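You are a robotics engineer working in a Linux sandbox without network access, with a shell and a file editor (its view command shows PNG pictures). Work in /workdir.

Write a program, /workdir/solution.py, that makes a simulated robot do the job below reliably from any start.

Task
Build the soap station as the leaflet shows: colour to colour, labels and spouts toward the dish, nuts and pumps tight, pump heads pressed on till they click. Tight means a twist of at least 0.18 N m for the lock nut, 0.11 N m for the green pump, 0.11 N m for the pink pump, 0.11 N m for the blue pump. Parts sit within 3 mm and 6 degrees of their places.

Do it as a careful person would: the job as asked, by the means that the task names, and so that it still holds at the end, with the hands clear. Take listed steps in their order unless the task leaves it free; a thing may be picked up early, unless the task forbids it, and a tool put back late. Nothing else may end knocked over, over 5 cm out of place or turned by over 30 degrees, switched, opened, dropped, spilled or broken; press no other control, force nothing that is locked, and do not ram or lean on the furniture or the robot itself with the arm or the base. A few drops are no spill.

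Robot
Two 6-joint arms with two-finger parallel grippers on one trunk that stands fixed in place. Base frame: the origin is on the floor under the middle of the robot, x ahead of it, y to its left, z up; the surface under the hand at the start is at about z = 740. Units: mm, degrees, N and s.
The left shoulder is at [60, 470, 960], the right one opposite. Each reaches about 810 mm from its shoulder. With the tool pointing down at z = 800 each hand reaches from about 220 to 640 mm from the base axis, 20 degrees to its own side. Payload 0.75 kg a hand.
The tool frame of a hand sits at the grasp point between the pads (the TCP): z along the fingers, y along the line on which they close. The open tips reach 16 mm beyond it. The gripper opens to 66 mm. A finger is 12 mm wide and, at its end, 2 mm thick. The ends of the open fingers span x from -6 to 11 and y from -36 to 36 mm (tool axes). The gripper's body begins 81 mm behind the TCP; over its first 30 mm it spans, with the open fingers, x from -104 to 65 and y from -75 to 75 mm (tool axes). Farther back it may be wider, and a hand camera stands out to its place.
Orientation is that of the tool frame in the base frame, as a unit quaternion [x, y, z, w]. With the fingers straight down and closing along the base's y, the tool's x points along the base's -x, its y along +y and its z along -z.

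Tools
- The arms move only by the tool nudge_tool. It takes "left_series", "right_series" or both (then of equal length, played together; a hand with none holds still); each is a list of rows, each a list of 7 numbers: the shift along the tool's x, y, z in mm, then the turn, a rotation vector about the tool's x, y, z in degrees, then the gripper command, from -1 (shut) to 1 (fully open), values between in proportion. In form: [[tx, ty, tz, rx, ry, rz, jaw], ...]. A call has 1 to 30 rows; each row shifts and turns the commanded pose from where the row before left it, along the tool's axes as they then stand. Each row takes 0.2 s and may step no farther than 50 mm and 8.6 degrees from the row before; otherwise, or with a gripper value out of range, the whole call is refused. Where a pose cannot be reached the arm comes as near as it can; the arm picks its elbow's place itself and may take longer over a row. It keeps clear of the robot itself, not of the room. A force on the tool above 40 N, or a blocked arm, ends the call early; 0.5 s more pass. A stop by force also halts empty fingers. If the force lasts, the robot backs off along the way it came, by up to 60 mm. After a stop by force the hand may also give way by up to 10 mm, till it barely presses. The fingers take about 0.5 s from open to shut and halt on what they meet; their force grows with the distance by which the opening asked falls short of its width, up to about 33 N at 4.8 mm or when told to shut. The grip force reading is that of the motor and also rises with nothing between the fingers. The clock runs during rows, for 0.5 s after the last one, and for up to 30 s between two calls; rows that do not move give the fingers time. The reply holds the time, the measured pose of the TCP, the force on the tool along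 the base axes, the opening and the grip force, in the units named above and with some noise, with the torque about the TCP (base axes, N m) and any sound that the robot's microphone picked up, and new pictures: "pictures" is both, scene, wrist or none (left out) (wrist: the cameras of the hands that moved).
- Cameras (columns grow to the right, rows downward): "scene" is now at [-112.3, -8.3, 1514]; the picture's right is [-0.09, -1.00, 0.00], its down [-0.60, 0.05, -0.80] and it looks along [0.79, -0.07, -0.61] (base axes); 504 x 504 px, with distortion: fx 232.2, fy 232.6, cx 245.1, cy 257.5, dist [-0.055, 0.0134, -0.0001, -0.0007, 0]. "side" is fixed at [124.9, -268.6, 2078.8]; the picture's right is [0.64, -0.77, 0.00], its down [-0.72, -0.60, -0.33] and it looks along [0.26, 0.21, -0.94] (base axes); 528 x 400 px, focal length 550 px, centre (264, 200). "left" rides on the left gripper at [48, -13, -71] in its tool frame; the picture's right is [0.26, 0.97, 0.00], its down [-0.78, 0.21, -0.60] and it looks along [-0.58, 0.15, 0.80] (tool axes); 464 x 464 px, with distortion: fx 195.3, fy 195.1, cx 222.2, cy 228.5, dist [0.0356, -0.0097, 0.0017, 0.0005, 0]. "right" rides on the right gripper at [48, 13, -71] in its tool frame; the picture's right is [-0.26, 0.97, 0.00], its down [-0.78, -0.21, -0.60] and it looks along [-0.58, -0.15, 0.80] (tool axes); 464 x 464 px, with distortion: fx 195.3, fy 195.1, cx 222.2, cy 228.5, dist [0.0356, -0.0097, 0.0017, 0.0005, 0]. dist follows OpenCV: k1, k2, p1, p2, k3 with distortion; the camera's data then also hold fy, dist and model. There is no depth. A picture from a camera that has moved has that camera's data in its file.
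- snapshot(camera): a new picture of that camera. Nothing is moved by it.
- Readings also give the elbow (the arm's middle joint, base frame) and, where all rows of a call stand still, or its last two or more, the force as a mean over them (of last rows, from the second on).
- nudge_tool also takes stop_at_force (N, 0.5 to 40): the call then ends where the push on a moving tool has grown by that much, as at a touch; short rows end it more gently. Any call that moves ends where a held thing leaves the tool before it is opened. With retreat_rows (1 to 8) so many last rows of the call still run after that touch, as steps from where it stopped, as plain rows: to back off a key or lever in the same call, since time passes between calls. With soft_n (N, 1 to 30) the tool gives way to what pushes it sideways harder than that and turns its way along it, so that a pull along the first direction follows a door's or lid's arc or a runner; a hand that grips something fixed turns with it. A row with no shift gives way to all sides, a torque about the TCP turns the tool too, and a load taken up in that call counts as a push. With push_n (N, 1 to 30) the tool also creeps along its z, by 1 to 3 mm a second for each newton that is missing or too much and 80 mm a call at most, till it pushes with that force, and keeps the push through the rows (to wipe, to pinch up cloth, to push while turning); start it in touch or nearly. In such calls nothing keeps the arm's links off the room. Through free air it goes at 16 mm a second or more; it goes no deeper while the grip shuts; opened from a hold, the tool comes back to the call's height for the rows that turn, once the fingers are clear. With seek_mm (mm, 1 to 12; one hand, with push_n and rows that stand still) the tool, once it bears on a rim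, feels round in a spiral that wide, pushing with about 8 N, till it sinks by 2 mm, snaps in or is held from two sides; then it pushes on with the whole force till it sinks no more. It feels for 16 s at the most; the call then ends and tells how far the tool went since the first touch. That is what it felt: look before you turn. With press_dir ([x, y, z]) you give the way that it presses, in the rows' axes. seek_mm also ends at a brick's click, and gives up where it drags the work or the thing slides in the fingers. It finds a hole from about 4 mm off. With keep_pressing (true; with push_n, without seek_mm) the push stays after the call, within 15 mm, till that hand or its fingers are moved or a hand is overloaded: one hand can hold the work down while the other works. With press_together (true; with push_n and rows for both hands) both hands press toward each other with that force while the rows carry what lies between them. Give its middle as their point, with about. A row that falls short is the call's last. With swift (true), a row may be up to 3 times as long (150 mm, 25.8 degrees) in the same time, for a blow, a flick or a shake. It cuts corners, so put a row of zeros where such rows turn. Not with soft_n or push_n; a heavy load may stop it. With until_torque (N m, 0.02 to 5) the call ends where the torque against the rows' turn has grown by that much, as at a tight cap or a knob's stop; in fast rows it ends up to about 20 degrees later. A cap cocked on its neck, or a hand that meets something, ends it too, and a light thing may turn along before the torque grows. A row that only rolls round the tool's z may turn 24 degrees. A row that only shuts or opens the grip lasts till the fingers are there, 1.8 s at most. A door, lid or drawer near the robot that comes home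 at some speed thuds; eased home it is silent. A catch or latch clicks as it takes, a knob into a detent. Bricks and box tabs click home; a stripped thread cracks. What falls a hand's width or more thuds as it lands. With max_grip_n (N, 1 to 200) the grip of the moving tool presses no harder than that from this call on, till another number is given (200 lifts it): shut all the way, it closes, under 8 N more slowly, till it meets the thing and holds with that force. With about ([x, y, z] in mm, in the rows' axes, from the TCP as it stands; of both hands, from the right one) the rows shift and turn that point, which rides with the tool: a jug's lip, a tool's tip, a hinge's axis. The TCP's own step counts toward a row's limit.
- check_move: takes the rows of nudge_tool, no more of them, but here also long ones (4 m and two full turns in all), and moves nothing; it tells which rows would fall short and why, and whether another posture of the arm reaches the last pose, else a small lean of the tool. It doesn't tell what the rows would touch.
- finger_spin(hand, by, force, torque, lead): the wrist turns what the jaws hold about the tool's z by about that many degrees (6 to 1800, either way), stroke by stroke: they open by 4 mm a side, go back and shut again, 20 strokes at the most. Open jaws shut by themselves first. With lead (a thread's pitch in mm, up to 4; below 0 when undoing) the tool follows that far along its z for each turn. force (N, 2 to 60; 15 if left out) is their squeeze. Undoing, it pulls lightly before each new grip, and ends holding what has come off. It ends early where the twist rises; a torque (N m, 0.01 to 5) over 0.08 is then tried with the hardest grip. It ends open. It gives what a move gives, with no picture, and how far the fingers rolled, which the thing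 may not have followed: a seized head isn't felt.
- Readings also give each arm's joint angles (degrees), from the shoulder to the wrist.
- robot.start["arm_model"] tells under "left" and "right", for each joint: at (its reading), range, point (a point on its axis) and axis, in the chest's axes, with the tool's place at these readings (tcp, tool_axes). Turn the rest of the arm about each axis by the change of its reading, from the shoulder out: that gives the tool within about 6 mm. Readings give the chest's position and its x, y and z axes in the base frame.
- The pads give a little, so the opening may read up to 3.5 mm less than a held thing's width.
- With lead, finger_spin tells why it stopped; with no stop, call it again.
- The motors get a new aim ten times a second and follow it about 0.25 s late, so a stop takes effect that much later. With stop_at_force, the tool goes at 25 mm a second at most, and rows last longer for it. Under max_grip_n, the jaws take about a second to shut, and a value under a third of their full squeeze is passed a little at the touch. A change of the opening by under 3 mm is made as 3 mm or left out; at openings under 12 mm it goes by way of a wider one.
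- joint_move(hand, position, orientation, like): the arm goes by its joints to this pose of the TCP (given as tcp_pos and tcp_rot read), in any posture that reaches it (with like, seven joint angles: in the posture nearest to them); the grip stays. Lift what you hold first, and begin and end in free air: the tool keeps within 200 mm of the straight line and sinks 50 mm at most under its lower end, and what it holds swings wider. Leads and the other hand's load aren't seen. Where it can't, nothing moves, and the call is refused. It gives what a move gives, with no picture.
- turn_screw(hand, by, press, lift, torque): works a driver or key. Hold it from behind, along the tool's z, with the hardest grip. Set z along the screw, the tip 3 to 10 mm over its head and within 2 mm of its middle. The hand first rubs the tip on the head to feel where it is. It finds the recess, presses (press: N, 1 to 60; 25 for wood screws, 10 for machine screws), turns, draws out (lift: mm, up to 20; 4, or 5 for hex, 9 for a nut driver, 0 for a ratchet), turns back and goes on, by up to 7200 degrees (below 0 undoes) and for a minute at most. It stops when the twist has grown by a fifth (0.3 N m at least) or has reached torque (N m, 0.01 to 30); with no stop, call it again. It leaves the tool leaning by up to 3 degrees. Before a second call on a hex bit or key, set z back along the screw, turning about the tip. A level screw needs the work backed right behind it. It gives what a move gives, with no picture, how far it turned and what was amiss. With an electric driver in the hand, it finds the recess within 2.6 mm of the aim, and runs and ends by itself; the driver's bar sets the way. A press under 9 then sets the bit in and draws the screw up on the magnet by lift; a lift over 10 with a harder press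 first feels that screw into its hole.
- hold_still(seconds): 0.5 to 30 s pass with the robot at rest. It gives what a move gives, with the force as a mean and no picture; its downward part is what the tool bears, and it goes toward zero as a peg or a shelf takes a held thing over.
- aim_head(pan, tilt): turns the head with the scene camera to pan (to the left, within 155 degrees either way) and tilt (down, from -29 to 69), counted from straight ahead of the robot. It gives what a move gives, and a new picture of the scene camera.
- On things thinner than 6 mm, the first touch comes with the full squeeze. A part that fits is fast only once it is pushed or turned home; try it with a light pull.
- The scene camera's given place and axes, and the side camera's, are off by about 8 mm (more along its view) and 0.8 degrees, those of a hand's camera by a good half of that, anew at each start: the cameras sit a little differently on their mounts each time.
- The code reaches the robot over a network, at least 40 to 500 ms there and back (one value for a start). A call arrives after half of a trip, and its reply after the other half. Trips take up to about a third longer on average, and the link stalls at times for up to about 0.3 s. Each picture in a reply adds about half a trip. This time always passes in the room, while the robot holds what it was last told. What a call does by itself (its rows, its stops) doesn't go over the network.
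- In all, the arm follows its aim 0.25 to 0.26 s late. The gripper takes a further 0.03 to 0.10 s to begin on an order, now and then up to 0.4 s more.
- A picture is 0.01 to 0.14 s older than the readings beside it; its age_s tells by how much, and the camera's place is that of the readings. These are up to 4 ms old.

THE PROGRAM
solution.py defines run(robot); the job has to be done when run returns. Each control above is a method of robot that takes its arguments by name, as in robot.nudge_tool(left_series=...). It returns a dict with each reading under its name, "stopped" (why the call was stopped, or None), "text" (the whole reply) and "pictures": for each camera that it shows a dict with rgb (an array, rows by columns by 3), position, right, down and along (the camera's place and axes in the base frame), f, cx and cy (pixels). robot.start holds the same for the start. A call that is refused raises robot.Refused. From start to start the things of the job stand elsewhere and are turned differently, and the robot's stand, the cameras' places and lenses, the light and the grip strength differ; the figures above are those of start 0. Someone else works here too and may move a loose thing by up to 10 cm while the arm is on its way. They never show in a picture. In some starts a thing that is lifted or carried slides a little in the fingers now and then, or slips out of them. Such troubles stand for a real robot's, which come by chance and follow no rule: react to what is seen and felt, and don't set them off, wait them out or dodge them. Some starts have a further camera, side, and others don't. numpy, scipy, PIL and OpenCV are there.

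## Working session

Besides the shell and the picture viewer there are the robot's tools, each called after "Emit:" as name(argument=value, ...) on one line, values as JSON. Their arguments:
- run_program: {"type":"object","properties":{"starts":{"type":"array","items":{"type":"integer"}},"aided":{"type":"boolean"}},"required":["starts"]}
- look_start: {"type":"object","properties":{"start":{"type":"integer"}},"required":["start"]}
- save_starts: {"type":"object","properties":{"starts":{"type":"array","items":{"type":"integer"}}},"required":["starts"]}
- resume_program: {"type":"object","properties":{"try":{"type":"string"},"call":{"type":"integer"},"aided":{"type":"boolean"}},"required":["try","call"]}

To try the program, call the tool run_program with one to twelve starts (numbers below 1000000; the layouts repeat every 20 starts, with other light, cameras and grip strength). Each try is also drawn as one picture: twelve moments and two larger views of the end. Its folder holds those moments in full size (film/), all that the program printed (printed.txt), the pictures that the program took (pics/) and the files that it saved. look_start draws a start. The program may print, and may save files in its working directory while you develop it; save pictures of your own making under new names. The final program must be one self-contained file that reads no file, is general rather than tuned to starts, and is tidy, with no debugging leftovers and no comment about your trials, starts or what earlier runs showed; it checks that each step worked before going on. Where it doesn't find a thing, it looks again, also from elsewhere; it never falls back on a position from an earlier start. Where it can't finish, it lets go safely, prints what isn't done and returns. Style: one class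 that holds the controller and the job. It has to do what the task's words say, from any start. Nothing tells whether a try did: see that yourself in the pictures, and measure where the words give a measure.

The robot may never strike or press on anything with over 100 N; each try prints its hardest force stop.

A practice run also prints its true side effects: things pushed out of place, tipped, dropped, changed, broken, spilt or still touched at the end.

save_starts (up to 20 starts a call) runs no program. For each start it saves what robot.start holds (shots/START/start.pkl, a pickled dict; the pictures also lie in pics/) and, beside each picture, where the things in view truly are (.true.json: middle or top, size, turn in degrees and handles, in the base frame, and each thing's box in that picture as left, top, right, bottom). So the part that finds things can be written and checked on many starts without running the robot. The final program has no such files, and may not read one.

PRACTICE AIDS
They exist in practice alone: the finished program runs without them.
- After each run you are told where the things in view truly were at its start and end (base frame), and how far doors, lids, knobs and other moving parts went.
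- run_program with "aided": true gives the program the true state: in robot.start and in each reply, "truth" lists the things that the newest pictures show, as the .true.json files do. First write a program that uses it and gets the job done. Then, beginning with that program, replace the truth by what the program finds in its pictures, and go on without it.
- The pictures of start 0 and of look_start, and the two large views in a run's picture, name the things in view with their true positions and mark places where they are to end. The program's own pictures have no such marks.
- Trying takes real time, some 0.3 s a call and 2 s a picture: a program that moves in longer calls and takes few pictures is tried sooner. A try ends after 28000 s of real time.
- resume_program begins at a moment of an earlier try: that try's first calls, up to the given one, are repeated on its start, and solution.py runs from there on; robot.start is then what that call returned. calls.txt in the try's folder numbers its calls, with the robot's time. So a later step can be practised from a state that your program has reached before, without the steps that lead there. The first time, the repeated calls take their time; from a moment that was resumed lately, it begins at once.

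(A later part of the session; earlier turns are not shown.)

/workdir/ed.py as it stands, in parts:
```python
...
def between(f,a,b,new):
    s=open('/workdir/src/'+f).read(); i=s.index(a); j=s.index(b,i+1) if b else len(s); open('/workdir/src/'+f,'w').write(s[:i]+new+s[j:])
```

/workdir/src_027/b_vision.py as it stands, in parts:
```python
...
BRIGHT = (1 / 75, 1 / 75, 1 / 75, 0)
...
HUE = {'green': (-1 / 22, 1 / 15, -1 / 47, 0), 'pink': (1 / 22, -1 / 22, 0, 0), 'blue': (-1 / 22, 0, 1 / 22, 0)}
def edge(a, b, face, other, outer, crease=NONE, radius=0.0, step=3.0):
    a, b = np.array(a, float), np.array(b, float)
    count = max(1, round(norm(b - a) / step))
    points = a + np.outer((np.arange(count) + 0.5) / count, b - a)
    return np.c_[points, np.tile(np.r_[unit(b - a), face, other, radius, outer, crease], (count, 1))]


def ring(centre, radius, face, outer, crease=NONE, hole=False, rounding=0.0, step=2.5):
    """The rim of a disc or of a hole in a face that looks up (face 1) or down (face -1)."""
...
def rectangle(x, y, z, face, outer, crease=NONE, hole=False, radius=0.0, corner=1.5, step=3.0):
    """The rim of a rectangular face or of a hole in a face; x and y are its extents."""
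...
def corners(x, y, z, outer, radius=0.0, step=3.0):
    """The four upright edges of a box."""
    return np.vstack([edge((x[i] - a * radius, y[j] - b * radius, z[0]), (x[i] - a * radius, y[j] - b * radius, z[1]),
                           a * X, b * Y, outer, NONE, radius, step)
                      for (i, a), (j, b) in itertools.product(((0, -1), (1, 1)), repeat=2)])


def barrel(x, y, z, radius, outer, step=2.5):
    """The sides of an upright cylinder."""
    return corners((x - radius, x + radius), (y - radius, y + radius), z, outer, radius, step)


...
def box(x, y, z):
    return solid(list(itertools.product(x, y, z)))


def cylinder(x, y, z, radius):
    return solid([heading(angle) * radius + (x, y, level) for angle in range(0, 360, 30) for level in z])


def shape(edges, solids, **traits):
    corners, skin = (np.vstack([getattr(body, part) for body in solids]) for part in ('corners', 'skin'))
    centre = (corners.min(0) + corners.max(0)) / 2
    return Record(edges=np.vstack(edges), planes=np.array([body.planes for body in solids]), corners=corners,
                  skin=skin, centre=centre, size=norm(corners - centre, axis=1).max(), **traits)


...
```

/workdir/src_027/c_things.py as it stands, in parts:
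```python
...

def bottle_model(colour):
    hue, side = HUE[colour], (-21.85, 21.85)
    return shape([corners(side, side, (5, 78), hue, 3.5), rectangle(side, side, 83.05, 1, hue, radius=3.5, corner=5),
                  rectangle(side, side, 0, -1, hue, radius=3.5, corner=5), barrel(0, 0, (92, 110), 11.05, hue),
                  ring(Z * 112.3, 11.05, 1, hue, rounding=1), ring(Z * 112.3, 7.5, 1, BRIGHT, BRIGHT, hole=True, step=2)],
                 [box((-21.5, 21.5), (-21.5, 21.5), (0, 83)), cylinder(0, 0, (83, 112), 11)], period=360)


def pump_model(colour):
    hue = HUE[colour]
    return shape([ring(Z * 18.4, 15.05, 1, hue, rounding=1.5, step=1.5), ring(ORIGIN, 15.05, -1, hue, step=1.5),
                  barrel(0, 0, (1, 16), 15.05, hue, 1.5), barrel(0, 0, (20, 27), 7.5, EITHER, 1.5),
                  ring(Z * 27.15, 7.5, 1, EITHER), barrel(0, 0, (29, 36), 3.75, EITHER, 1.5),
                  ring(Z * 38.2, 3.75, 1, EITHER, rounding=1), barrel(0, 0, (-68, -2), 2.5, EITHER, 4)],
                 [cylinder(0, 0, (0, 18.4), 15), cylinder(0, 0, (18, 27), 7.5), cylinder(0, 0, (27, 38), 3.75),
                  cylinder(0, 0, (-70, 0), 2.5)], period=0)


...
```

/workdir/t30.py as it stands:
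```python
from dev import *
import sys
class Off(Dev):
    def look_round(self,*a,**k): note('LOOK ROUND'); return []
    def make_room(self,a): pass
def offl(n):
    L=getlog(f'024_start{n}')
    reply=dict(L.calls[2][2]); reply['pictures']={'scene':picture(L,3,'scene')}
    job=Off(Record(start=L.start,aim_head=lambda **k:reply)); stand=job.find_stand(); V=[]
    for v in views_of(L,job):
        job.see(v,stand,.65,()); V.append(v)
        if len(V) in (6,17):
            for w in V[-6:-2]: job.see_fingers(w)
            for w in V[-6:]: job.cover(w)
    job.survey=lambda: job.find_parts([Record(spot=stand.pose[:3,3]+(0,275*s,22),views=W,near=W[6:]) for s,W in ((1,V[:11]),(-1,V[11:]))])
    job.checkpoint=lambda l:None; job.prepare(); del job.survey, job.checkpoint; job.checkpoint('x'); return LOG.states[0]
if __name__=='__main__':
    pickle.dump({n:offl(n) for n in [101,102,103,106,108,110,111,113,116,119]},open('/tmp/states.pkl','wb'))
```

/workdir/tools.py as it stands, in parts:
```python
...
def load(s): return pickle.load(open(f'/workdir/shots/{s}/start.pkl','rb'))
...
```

```bash
cd /workdir && cat > /tmp/e1.py <<'EOF'
from ed import *
between('c_things.py','def bottle_model(colour):','def pump_model','''def bottle_model(colour):
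    hue, side = HUE[colour], (-21.85, 21.85)
    label = [edge((-16, side[0], z), (16, side[0], z), -Y, s * Z, hue, hue) for s, z in ((1, 26), (-1, 68.8))]
    label += [edge((s * 16.9, side[0], 27), (s * 16.9, side[0], 68), -Y, -s * X, hue, hue) for s in (-1, 1)]
    return shape([corners(side, side, (5, 78), hue, 3.5), rectangle(side, side, 83.15, 1, hue, radius=3.5, corner=5),
                  rectangle(side, side, 0, -1, hue, radius=3.5, corner=5), barrel(0, 0, (92, 110), 11.1, hue),
                  ring(Z * 112.3, 11.1, 1, hue, rounding=1), ring(Z * 110.5, 7.55, 1, BRIGHT, BRIGHT, hole=True, step=2), *label],
                 [box((-21.5, 21.5), (-21.5, 21.5), (0, 83)), cylinder(0, 0, (83, 111.5), 11)], period=360)


''')
EOF
cp /tmp/e1.py e1.py && python e1.py; grep -n "def label_evidence" -A22 src/b_xsearch.py; grep -n "def likely_poses" -A40 src/b_xsearch.py; grep -h "STOPPED\|hauled\| drag " runs/027_start163/trace.txt runs/027_start168/trace.txt runs/027_start171/trace.txt | cut -c1-190 | head -60
```

```text
71:def label_evidence(views, pose, hue, others):
72-    """Above zero as far as the views show a label on a bottle's front face, below zero as far as they show none."""
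73-    levels = np.repeat([12, 16, 20, 76, 78, 35, 42, 49, 56, 63], 5)
74-    spots, evidence = place(pose, np.c_[np.tile(np.linspace(-11, 11, 5), 10), np.full(50, -22.2), levels]), 0.0
75-    for view in views:
76-        camera, facing = inv(view.pose), unit(view.pose[:3, 3] - spots[37]) @ -pose[:3, 1]
77-        clear = in_sight(view, place(camera, spots), [(model, camera @ at) for model, at in others])
78-        if facing > 0.12 and clear[:25].sum() > 3 and clear[25:].sum() > 6:
79-            colours = lookup(view.rgb, pixels(view, place(camera, spots))[None])[0]
80-            tint = colours @ hue[:3] / (colours.mean(1) + 1) * 100
81-            plain, middle = np.median(tint[:25][clear[:25]]), np.median(tint[25:][clear[25:]])
82-            if plain > 1:
83-                evidence += np.clip(1.2 - 2 * middle / plain, -1, 1) * min(facing / 0.3, 1) * min(clear[25:].mean() * 2, 1)
84-    return evidence
18:def likely_poses(views, model, rest, centre, radius, cell):
19-    """Yields the poses, like rest but turned and within radius of centre, where a model's outline from above shows best."""
20-    outline = Record(edges=model.edges.copy(), planes=model.planes)
21-    outer, crease = outline.edges[:, 13:17], outline.edges[:, 17:]
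22-    crease[crease.any(1)] = outer[crease.any(1) & ((outer * crease).sum(1) < 0)] = EITHER
23-    points, _, inward, cues = visible_edges(outline, place(inv(rest), 5000 * Z))
24-    points, inward = place(rest, points), unit((inward @ rest[:3, :3].T)[:, :2]) @ (1, 1j)
25-    pick = slice(None, None, len(points) // 70 + 1)
26-    spots, levels, inward, cues = points[pick, :2] @ (1, 1j) / cell, (points[pick, 2] / 3).round() * 3, inward[pick], cues[pick]
27-    inner, margin = int(radius / cell), int(np.abs(spots).max()) + 2
28-    steps = cell * np.arange(-inner - margin, inner + margin + 1)
29-    grid = np.dstack(np.meshgrid(centre[0] + steps, centre[1] + steps, indexing='ij'))
30-    field = functools.cache(lambda z, cue: edge_field(views, grid, z, cue))
31-    period = model.period if rest[2, 2] > 0.9 else 360
32-    yaws = np.linspace(0, period, int(period * RAD * margin / 2.5) + 1, endpoint=False)
33-    scores = np.zeros((len(yaws), 2 * inner + 1, 2 * inner + 1), np.float32)
34-    for score, spin in zip(scores, np.exp(1j * yaws * RAD)):
35-        for spot, z, normal, cue in zip(spots * spin, levels, inward * spin, cues):
36-            i, j = margin + round(spot.real), margin + round(spot.imag)
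37-            part = field(z, tuple(cue))[i:i + len(score), j:j + len(score)]
38-            score += (part * np.complex64(normal ** -(1 + cue[3]))).real
39-    for _ in range(60):
40-        k, i, j = np.unravel_index(scores.argmax(), scores.shape)
41-        yield upright(*grid[margin + i, margin + j], 0, yaws[k]) @ rest
42-        scores[np.abs(wrap(yaws - yaws[k], period or 360)) < 25, max(i - 2, 0):i + 3, max(j - 2, 0):j + 3] = -np.inf
43-
44-
45-def fit_views(views, model, pose, sigmas, others):
46-    """Fits a model to several pictures at once; tells the pose, and the share and number of outline samples found."""
47-    cov, jitter = spread(sigmas, frame(pose[:3, :3].T)), spread((0.7, 0.7, 0.7, 0.3, 0.3, 0.3))
48-    start, doubt = pose, cov
49-    for _ in range(2):
50-        info, pull, fits = inv(cov), -inv(cov) @ untwist(inv(start) @ pose), []
51-        for view in views:
52-            camera = inv(view.pose)
53-            fit = fit_pose(view, model, camera @ pose, doubt + jitter, [(other, camera @ at) for other, at in others], False)
54-            trust = inv(np.eye(6) + fit.info @ jitter)
55-            info, pull = info + trust @ fit.info, pull + trust @ (fit.info @ untwist(inv(camera @ pose) @ fit.pose) + fit.pull)
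56-            fits.append(fit)
57-        pose, doubt = pose @ twist(np.linalg.solve(info, pull)), inv(info)
58-    count = sum(fit.count for fit in fits)
 26   88.2 drag left 40 11.1 12 True [581.49  71.99 740.01   0.02  -0.03  -1.42] [549.63 -25.82 740.     0.     0.     0.  ]
 38  142.7 hauled 5 0 [ 0.34 -3.2  -4.98 -1.52  0.71  0.9 ] 11.5 [19.1, -9.5, -17.7]
 39  146.1 hauled 5 0 [13.02 10.04  0.86 -1.52  0.87  2.84] 11.9 [-16.1, 14.6, -3.5]
 40  147.9 hauled 5 0 [12.89  3.45  8.95 -2.05  0.05  2.01] 11.5 [-5.8, 7.0, -1.1]
 47  170.6 drag left 40 11.1 2 True [562.37 -18.14 739.97  -0.01  -0.03   3.01] [549.63 -25.82 740.     0.     0.     0.  ]
 56  190.8 hauled 5 0 [-0.9  -1.91 -7.61 -0.94  0.76  0.18] 11.5 [22.6, -15.3, -18.5]
 57  192.6 hauled 8 0 [-0.39 -4.63 -5.1  -2.02  1.47  1.32] 11.5 [25.2, -17.2, -22.3]
 58  194.3 hauled 11 0 [-0.73 -8.66 -0.64 -3.41  2.32  2.13] 11.5 [22.0, -15.1, -24.3]
 59  195.7 hauled 11 0 [ 8.09 -3.79  1.21 -3.92  1.94  3.34] 11.5 [8.0, -3.5, -14.5]
 60  197.5 hauled 11 0 [ 6.19 -7.55 11.47 -4.33  1.6   2.69] 11.5 [-9.7, 8.3, -8.2]
110  314.5 drag left 30 11.1 34 True [553.24 -32.23 739.87   0.03  -0.02   2.36] [494.63  28.18 740.     0.     0.    90.  ]
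120  337.2 hauled 5 0 [-2.66 -0.83 -6.83 -0.38  1.    0.13] 11.5 [6.5, -3.7, -14.9]
121  338.9 hauled 8 0 [-2.45 -3.98 -5.29 -1.31  1.32  0.9 ] 11.5 [20.1, -15.6, -18.5]
122  341.1 STOPPED nudge_tool stopped in row 5 (left hand): the force on the tool passed its limit at 40 N (the readings are from after the stop); the commanded pose is now the measured one
122  341.1 hauled 11 0 [-2.4  -8.25 -0.86 -2.39  1.39  0.79] 11.5 [2.1, -2.2, -2.0]
129  363.3 drag left 30 11.1 34 True [550.8  -35.93 739.89   0.02  -0.02   2.94] [494.63  28.18 740.     0.     0.    90.  ]
138  383.9 hauled 5 0 [-1.05 -1.8  -7.55 -0.56  0.43  0.19] 11.5 [27.2, -22.2, -17.0]
139  385.6 hauled 8 0 [-1.27 -4.13 -5.12 -1.64  1.21  0.82] 11.5 [25.4, -19.7, -19.2]
140  387.4 hauled 11 0 [-0.83 -8.74  0.95 -2.82  1.69  1.17] 11.5 [-0.7, 0.6, -17.7]
141  388.5 STOPPED nudge_tool stopped in row 2 (left hand): the force on the tool passed its limit at 40 N (the readings are from after the stop); the commanded pose is now the measured one
141  388.5 hauled 11 0 [-69.39 -53.6   -6.6   -1.33   2.99 -86.67] 11.5 [-18.4, 15.8, 0.9]
148  409.2 drag left 30 11.1 34 True [549.18 -39.3  739.92  -0.    -0.02   3.72] [494.63  28.18 740.     0.     0.    90.  ]
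159  431.4 hauled 5 0 [-1.82 -2.3  -2.41 -0.57  0.72  0.27] 11.5 [-9.7, 7.8, -12.0]
160  432.6 STOPPED nudge_tool stopped in row 3 (left hand): the force on the tool passed its limit at 40 N (the readings are from after the stop); the commanded pose is now the measured one
160  432.6 hauled 5 0 [-65.65 -50.21  -7.67  -0.36   0.57 -86.51] 11.5 [-19.3, 17.2, 4.7]
167  452.1 drag left 30 11.1 34 True [545.93 -36.83 739.84   0.    -0.02   3.81] [494.63  28.18 740.     0.     0.    90.  ]
179  475.8 hauled 5 0 [-1.01 -2.51 -7.6  -0.73  0.59  0.36] 11.5 [26.1, -21.5, -15.5]
180  477.6 hauled 8 0 [-1.4  -4.86 -5.57 -1.58  1.21  0.7 ] 11.5 [9.1, -6.1, -17.0]
181  479.4 hauled 11 0 [-0.85 -8.82 -2.3  -2.89  1.4   1.26] 11.5 [21.1, -17.6, -21.7]
182  480.5 STOPPED nudge_tool stopped in row 2 (left hand): the force on the tool passed its limit at 40 N (the readings are from after the stop); the commanded pose is now the measured one
182  480.5 hauled 11 0 [-71.2  -49.76  -6.76  -1.47   2.81 -85.73] 11.5 [-17.5, 15.4, -0.2]
189  502.6 drag left 30 11.1 34 True [544.63 -40.3  739.98   0.    -0.03   4.35] [494.63  28.18 740.     0.     0.    90.  ]
199  524.4 hauled 5 0 [-2.03 -0.53 -7.27 -0.05  0.75  0.29] 11.5 [5.6, -3.7, -15.9]
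200  526.3 STOPPED nudge_tool stopped in row 5 (left hand): the force on the tool passed its limit at 40 N (the readings are from after the stop); the commanded pose is now the measured one
200  526.3 hauled 8 0 [-3.23 -3.39 -7.77 -1.3   1.21  0.37] 11.5 [5.0, -3.6, -0.1]
 26   78.3 drag left 20 59.7 35 False [597.21 108.71 739.99   0.02  -0.04 124.01] [488.82  80.95 740.    -0.    -0.   -90.  ]
 37  129.7 hauled 5 0 [ 0.61  1.11 -6.71  0.07 -0.22 -0.15] 59.8 [15.7, -11.2, -8.4]
 38  131.2 hauled 8 0 [ 0.89 -1.17 -6.36 -0.05 -0.02 -0.3 ] 59.8 [-2.2, -0.2, -10.0]
 39  132.9 hauled 11 0 [-2.74 -2.01 -3.39 -0.5   0.56 -0.43] 59.8 [3.6, -2.3, -18.2]
 40  133.9 STOPPED nudge_tool stopped in row 3 (left hand): the force on the tool passed its limit at 40 N (the readings are from after the stop); the commanded pose is now the measured one
 40  133.9 hauled 11 0 [-67.77  65.58  -8.38  -0.25   0.48 -94.61] 60.2 [-20.4, 14.0, 3.0]
 46  147.5 drag left 20 59.7 35 False [597.58 109.46 740.09   0.02  -0.01 124.13] [488.82  80.95 740.    -0.    -0.   -90.  ]
 55  161.6 hauled 5 0 [ 3.79  0.88 -6.74  0.2  -1.06  0.14] 59.8 [-2.4, 2.6, -14.9]
 56  163.2 hauled 8 0 [ 1.6  -2.18 -4.24 -0.21 -0.5   0.16] 59.8 [8.8, -6.7, -16.3]
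 57  164.2 STOPPED nudge_tool stopped in row 3 (left hand): the force on the tool passed its limit at 40 N (the readings are from after the stop); the commanded pose is now the measured one
 57  164.2 hauled 8 0 [-67.43  60.92  -7.81  -0.69  -0.3  -94.43] 60.2 [-21.5, 14.7, 4.3]
 63  178.8 drag left 20 59.7 35 False [594.54 113.24 740.41   0.     0.01 124.81] [488.82  80.95 740.    -0.    -0.   -90.  ]
 72  193.4 hauled 5 0 [ 0.92  1.18 -7.42  0.1  -0.41  0.29] 59.8 [9.8, -6.0, -10.8]
 73  195.0 hauled 8 0 [ 1.   -0.98 -6.79 -0.29 -0.21  0.09] 59.8 [-0.4, -0.4, -10.8]
 74  196.6 hauled 11 0 [-2.35 -3.11 -4.19 -0.81  0.46 -0.29] 59.8 [8.7, -5.5, -20.1]
 75  197.6 STOPPED nudge_tool stopped in row 2 (left hand): the force on the tool passed its limit at 40 N (the readings are from after the stop); the commanded pose is now the measured one
 75  197.6 hauled 11 0 [-69.56  61.87  -7.67  -0.18   0.39 -93.72] 59.8 [-16.7, 11.9, 1.9]
 81  211.4 drag left 20 59.7 35 False [594.66 116.23 740.17   0.    -0.01 124.58] [488.82  80.95 740.    -0.    -0.   -90.  ]
 92  227.5 hauled 5 0 [ 0.29  1.2  -7.61  0.03 -0.17 -0.21] 59.8 [6.4, -2.9, -10.9]
 93  229.1 hauled 8 0 [ 1.2  -0.43 -7.05 -0.07 -0.22 -0.19] 59.8 [4.7, -3.3, -11.7]
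 94  230.8 hauled 11 0 [-2.87 -1.55 -4.95 -0.6   0.57 -0.21] 59.8 [17.1, -11.2, -14.1]
 95  231.8 STOPPED nudge_tool stopped in row 3 (left hand): the force on the tool passed its limit at 40 N (the readings are from after the stop); the commanded pose is now the measured one
 95  231.8 hauled 11 0 [-69.    58.15  -7.9   -0.13   0.67 -94.31] 60.2 [-21.2, 13.9, 4.5]
101  246.4 drag left 20 59.7 35 False [595.32 115.9  740.06   0.     0.01 125.19] [488.82  80.95 740.    -0.    -0.   -90.  ]
110  260.7 hauled 5 0 [ 1.22  1.34 -7.34 -0.05 -0.41 -0.54] 59.8 [5.6, -3.6, -15.1]
```

```bash
cd /workdir && cat t31.py; ls runs | tr '\n' ' ' | cut -c1-1500
```

```text
from t30 import *
ST=pickle.load(open('/tmp/states.pkl','rb'))
class Dry(Off):
    """teleports things instead of moving"""
    def shift_stand(self,goal):
        st=self.things["stand"]; laden=any(t.name.endswith("bottle") for t in self.on_stand()); legs=[]
        for _ in range(5):
            w=self.plan_shift(goal,laden); st.pose=w.route[-1]; legs.append("%s%d/%d:%d"%(w.arm.name[0],w.grip.tilt,w.grip.width,len(w.route)))
            if w.whole: break
        note("drag","LADEN"*laden,self.pending()[0].name,untwist(goal)[[0,1,5]].round(),*legs)
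    def fetch(self,thing,way):
        arm=way.arm; arm.q=self.joints_for(arm,self.pose_of(thing)@way.grip.pose); arm.width=way.grip.width
        note('   tool q',arm.q[2:].round(0),*(self.joints_for(arm,shift(z=z)@way.goal@way.grip.pose)[2:].round(0) for z in (0,self.headroom(thing))))
        self.assume(thing,arm,inv(way.grip.pose),np.ones(6)); arm.held=thing; self.lift(arm); return arm
    def slide(self,arm,goal,*a,**k): arm.q=self.joints_for(arm,goal)
    def follow(self,arm,path,*a,**k): arm.q=path[-1]
    def see(self,*a): pass
    def inspect(self,*a): pass
    def lower(self,*a): pass
    def release(self,arm,parent,pose,sig): self.assume(arm.held,parent,pose,sig); arm.held=None
    def seat(self,arm,hosts):
        t=arm.held; self.travel(arm,shift(z=self.headroom(t))@self.pose_of(self.things['stand'])@t.seat@inv(t.pose)); self.release(arm,self.things['stand'],t.seat,np.ones(6))
    def screw(self,t):
        t.twist=1; arm,tool=self.access(place(self.pose_of(self.things['stand']),(*t.seat[:2,3],BAR_TOP)),'screw'); q=self.joints_for(arm,shift(*place(self.pose_of(self.things['stand']),(*t.seat[:2,3],BAR_TOP)))@tool)
        if q[2]<33: note('screw',t.name,q.round(),round(angle_between(tool[:3,2],-Z),1))
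    def press(self,t,a): t.clicked=True
for n in map(int,sys.argv[1:]):
    job=Dry.__new__(Dry); job.robot=None; job.restore(ST[n]); LOG.lines=[]; t0=time.process_time()
    for k in range(30):
        if not job.pending(): break
        job.pending()[0].tries+=1
        try: job.advance()
        except Trouble as e: note('TROUBLE',e); break
    print(n,'cpu %.0f'%(time.process_time()-t0),'left',len(job.pending()))
    L=[l[11:] for l in LOG.lines]
    for i,l in enumerate(L):
        if l.startswith('   tool'): continue
        if l.startswith('plan') and float(l.split()[-3])<4 and not (i+2<len(L) and L[i+2].startswith('lift')): continue
        print('  ',l[:110], L[i+1] if l.startswith(('plan','relay')) else '')
002_start19 003_start0 004_start12 005_start10 005_start24 005_start49 006_start34 006_start41 006_start9 007_start12 007_start24 008_start10 008_start12 008_start4 009_start12 010_start14 011_start14 012_start14 012_start34 013_start14 014_start14 015_start14 016_start14 017_start14 018_start14 019_start14 020_start14 021_start14 022_start14 023_start14 024_start101 024_start102 024_start103 024_start106 024_start108 024_start110 024_start111 024_start113 024_start116 024_start119 025_start121 025_start122 025_start128 025_start134 026_start140 026_start144 026_start148 026_start150 026_start153 026_start157 027_start161 027_start162 027_start163 027_start164 027_start166 027_start168 027_start170 027_start171 027_start176 027_start179 
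```

```bash
cd /workdir && cat t30.py; ls -la /tmp/states.pkl; python -c "
import pickle; print(sorted(pickle.load(open('/tmp/states.pkl','rb'))))"
```

```text
from dev import *
import sys
class Off(Dev):
    def look_round(self,*a,**k): note('LOOK ROUND'); return []
    def make_room(self,a): pass
def offl(n):
    L=getlog(f'024_start{n}')
    reply=dict(L.calls[2][2]); reply['pictures']={'scene':picture(L,3,'scene')}
    job=Off(Record(start=L.start,aim_head=lambda **k:reply)); stand=job.find_stand(); V=[]
    for v in views_of(L,job):
        job.see(v,stand,.65,()); V.append(v)
        if len(V) in (6,17):
            for w in V[-6:-2]: job.see_fingers(w)
            for w in V[-6:]: job.cover(w)
    job.survey=lambda: job.find_parts([Record(spot=stand.pose[:3,3]+(0,275*s,22),views=W,near=W[6:]) for s,W in ((1,V[:11]),(-1,V[11:]))])
    job.checkpoint=lambda l:None; job.prepare(); del job.survey, job.checkpoint; job.checkpoint('x'); return LOG.states[0]
if __name__=='__main__':
    pickle.dump({n:offl(n) for n in [101,102,103,106,108,110,111,113,116,119]},open('/tmp/states.pkl','wb'))
-rw-r--r-- 1 agent agent 2950064 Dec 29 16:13 /tmp/states.pkl
[101, 102, 103, 106, 108, 110, 111, 113, 116, 119]
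```

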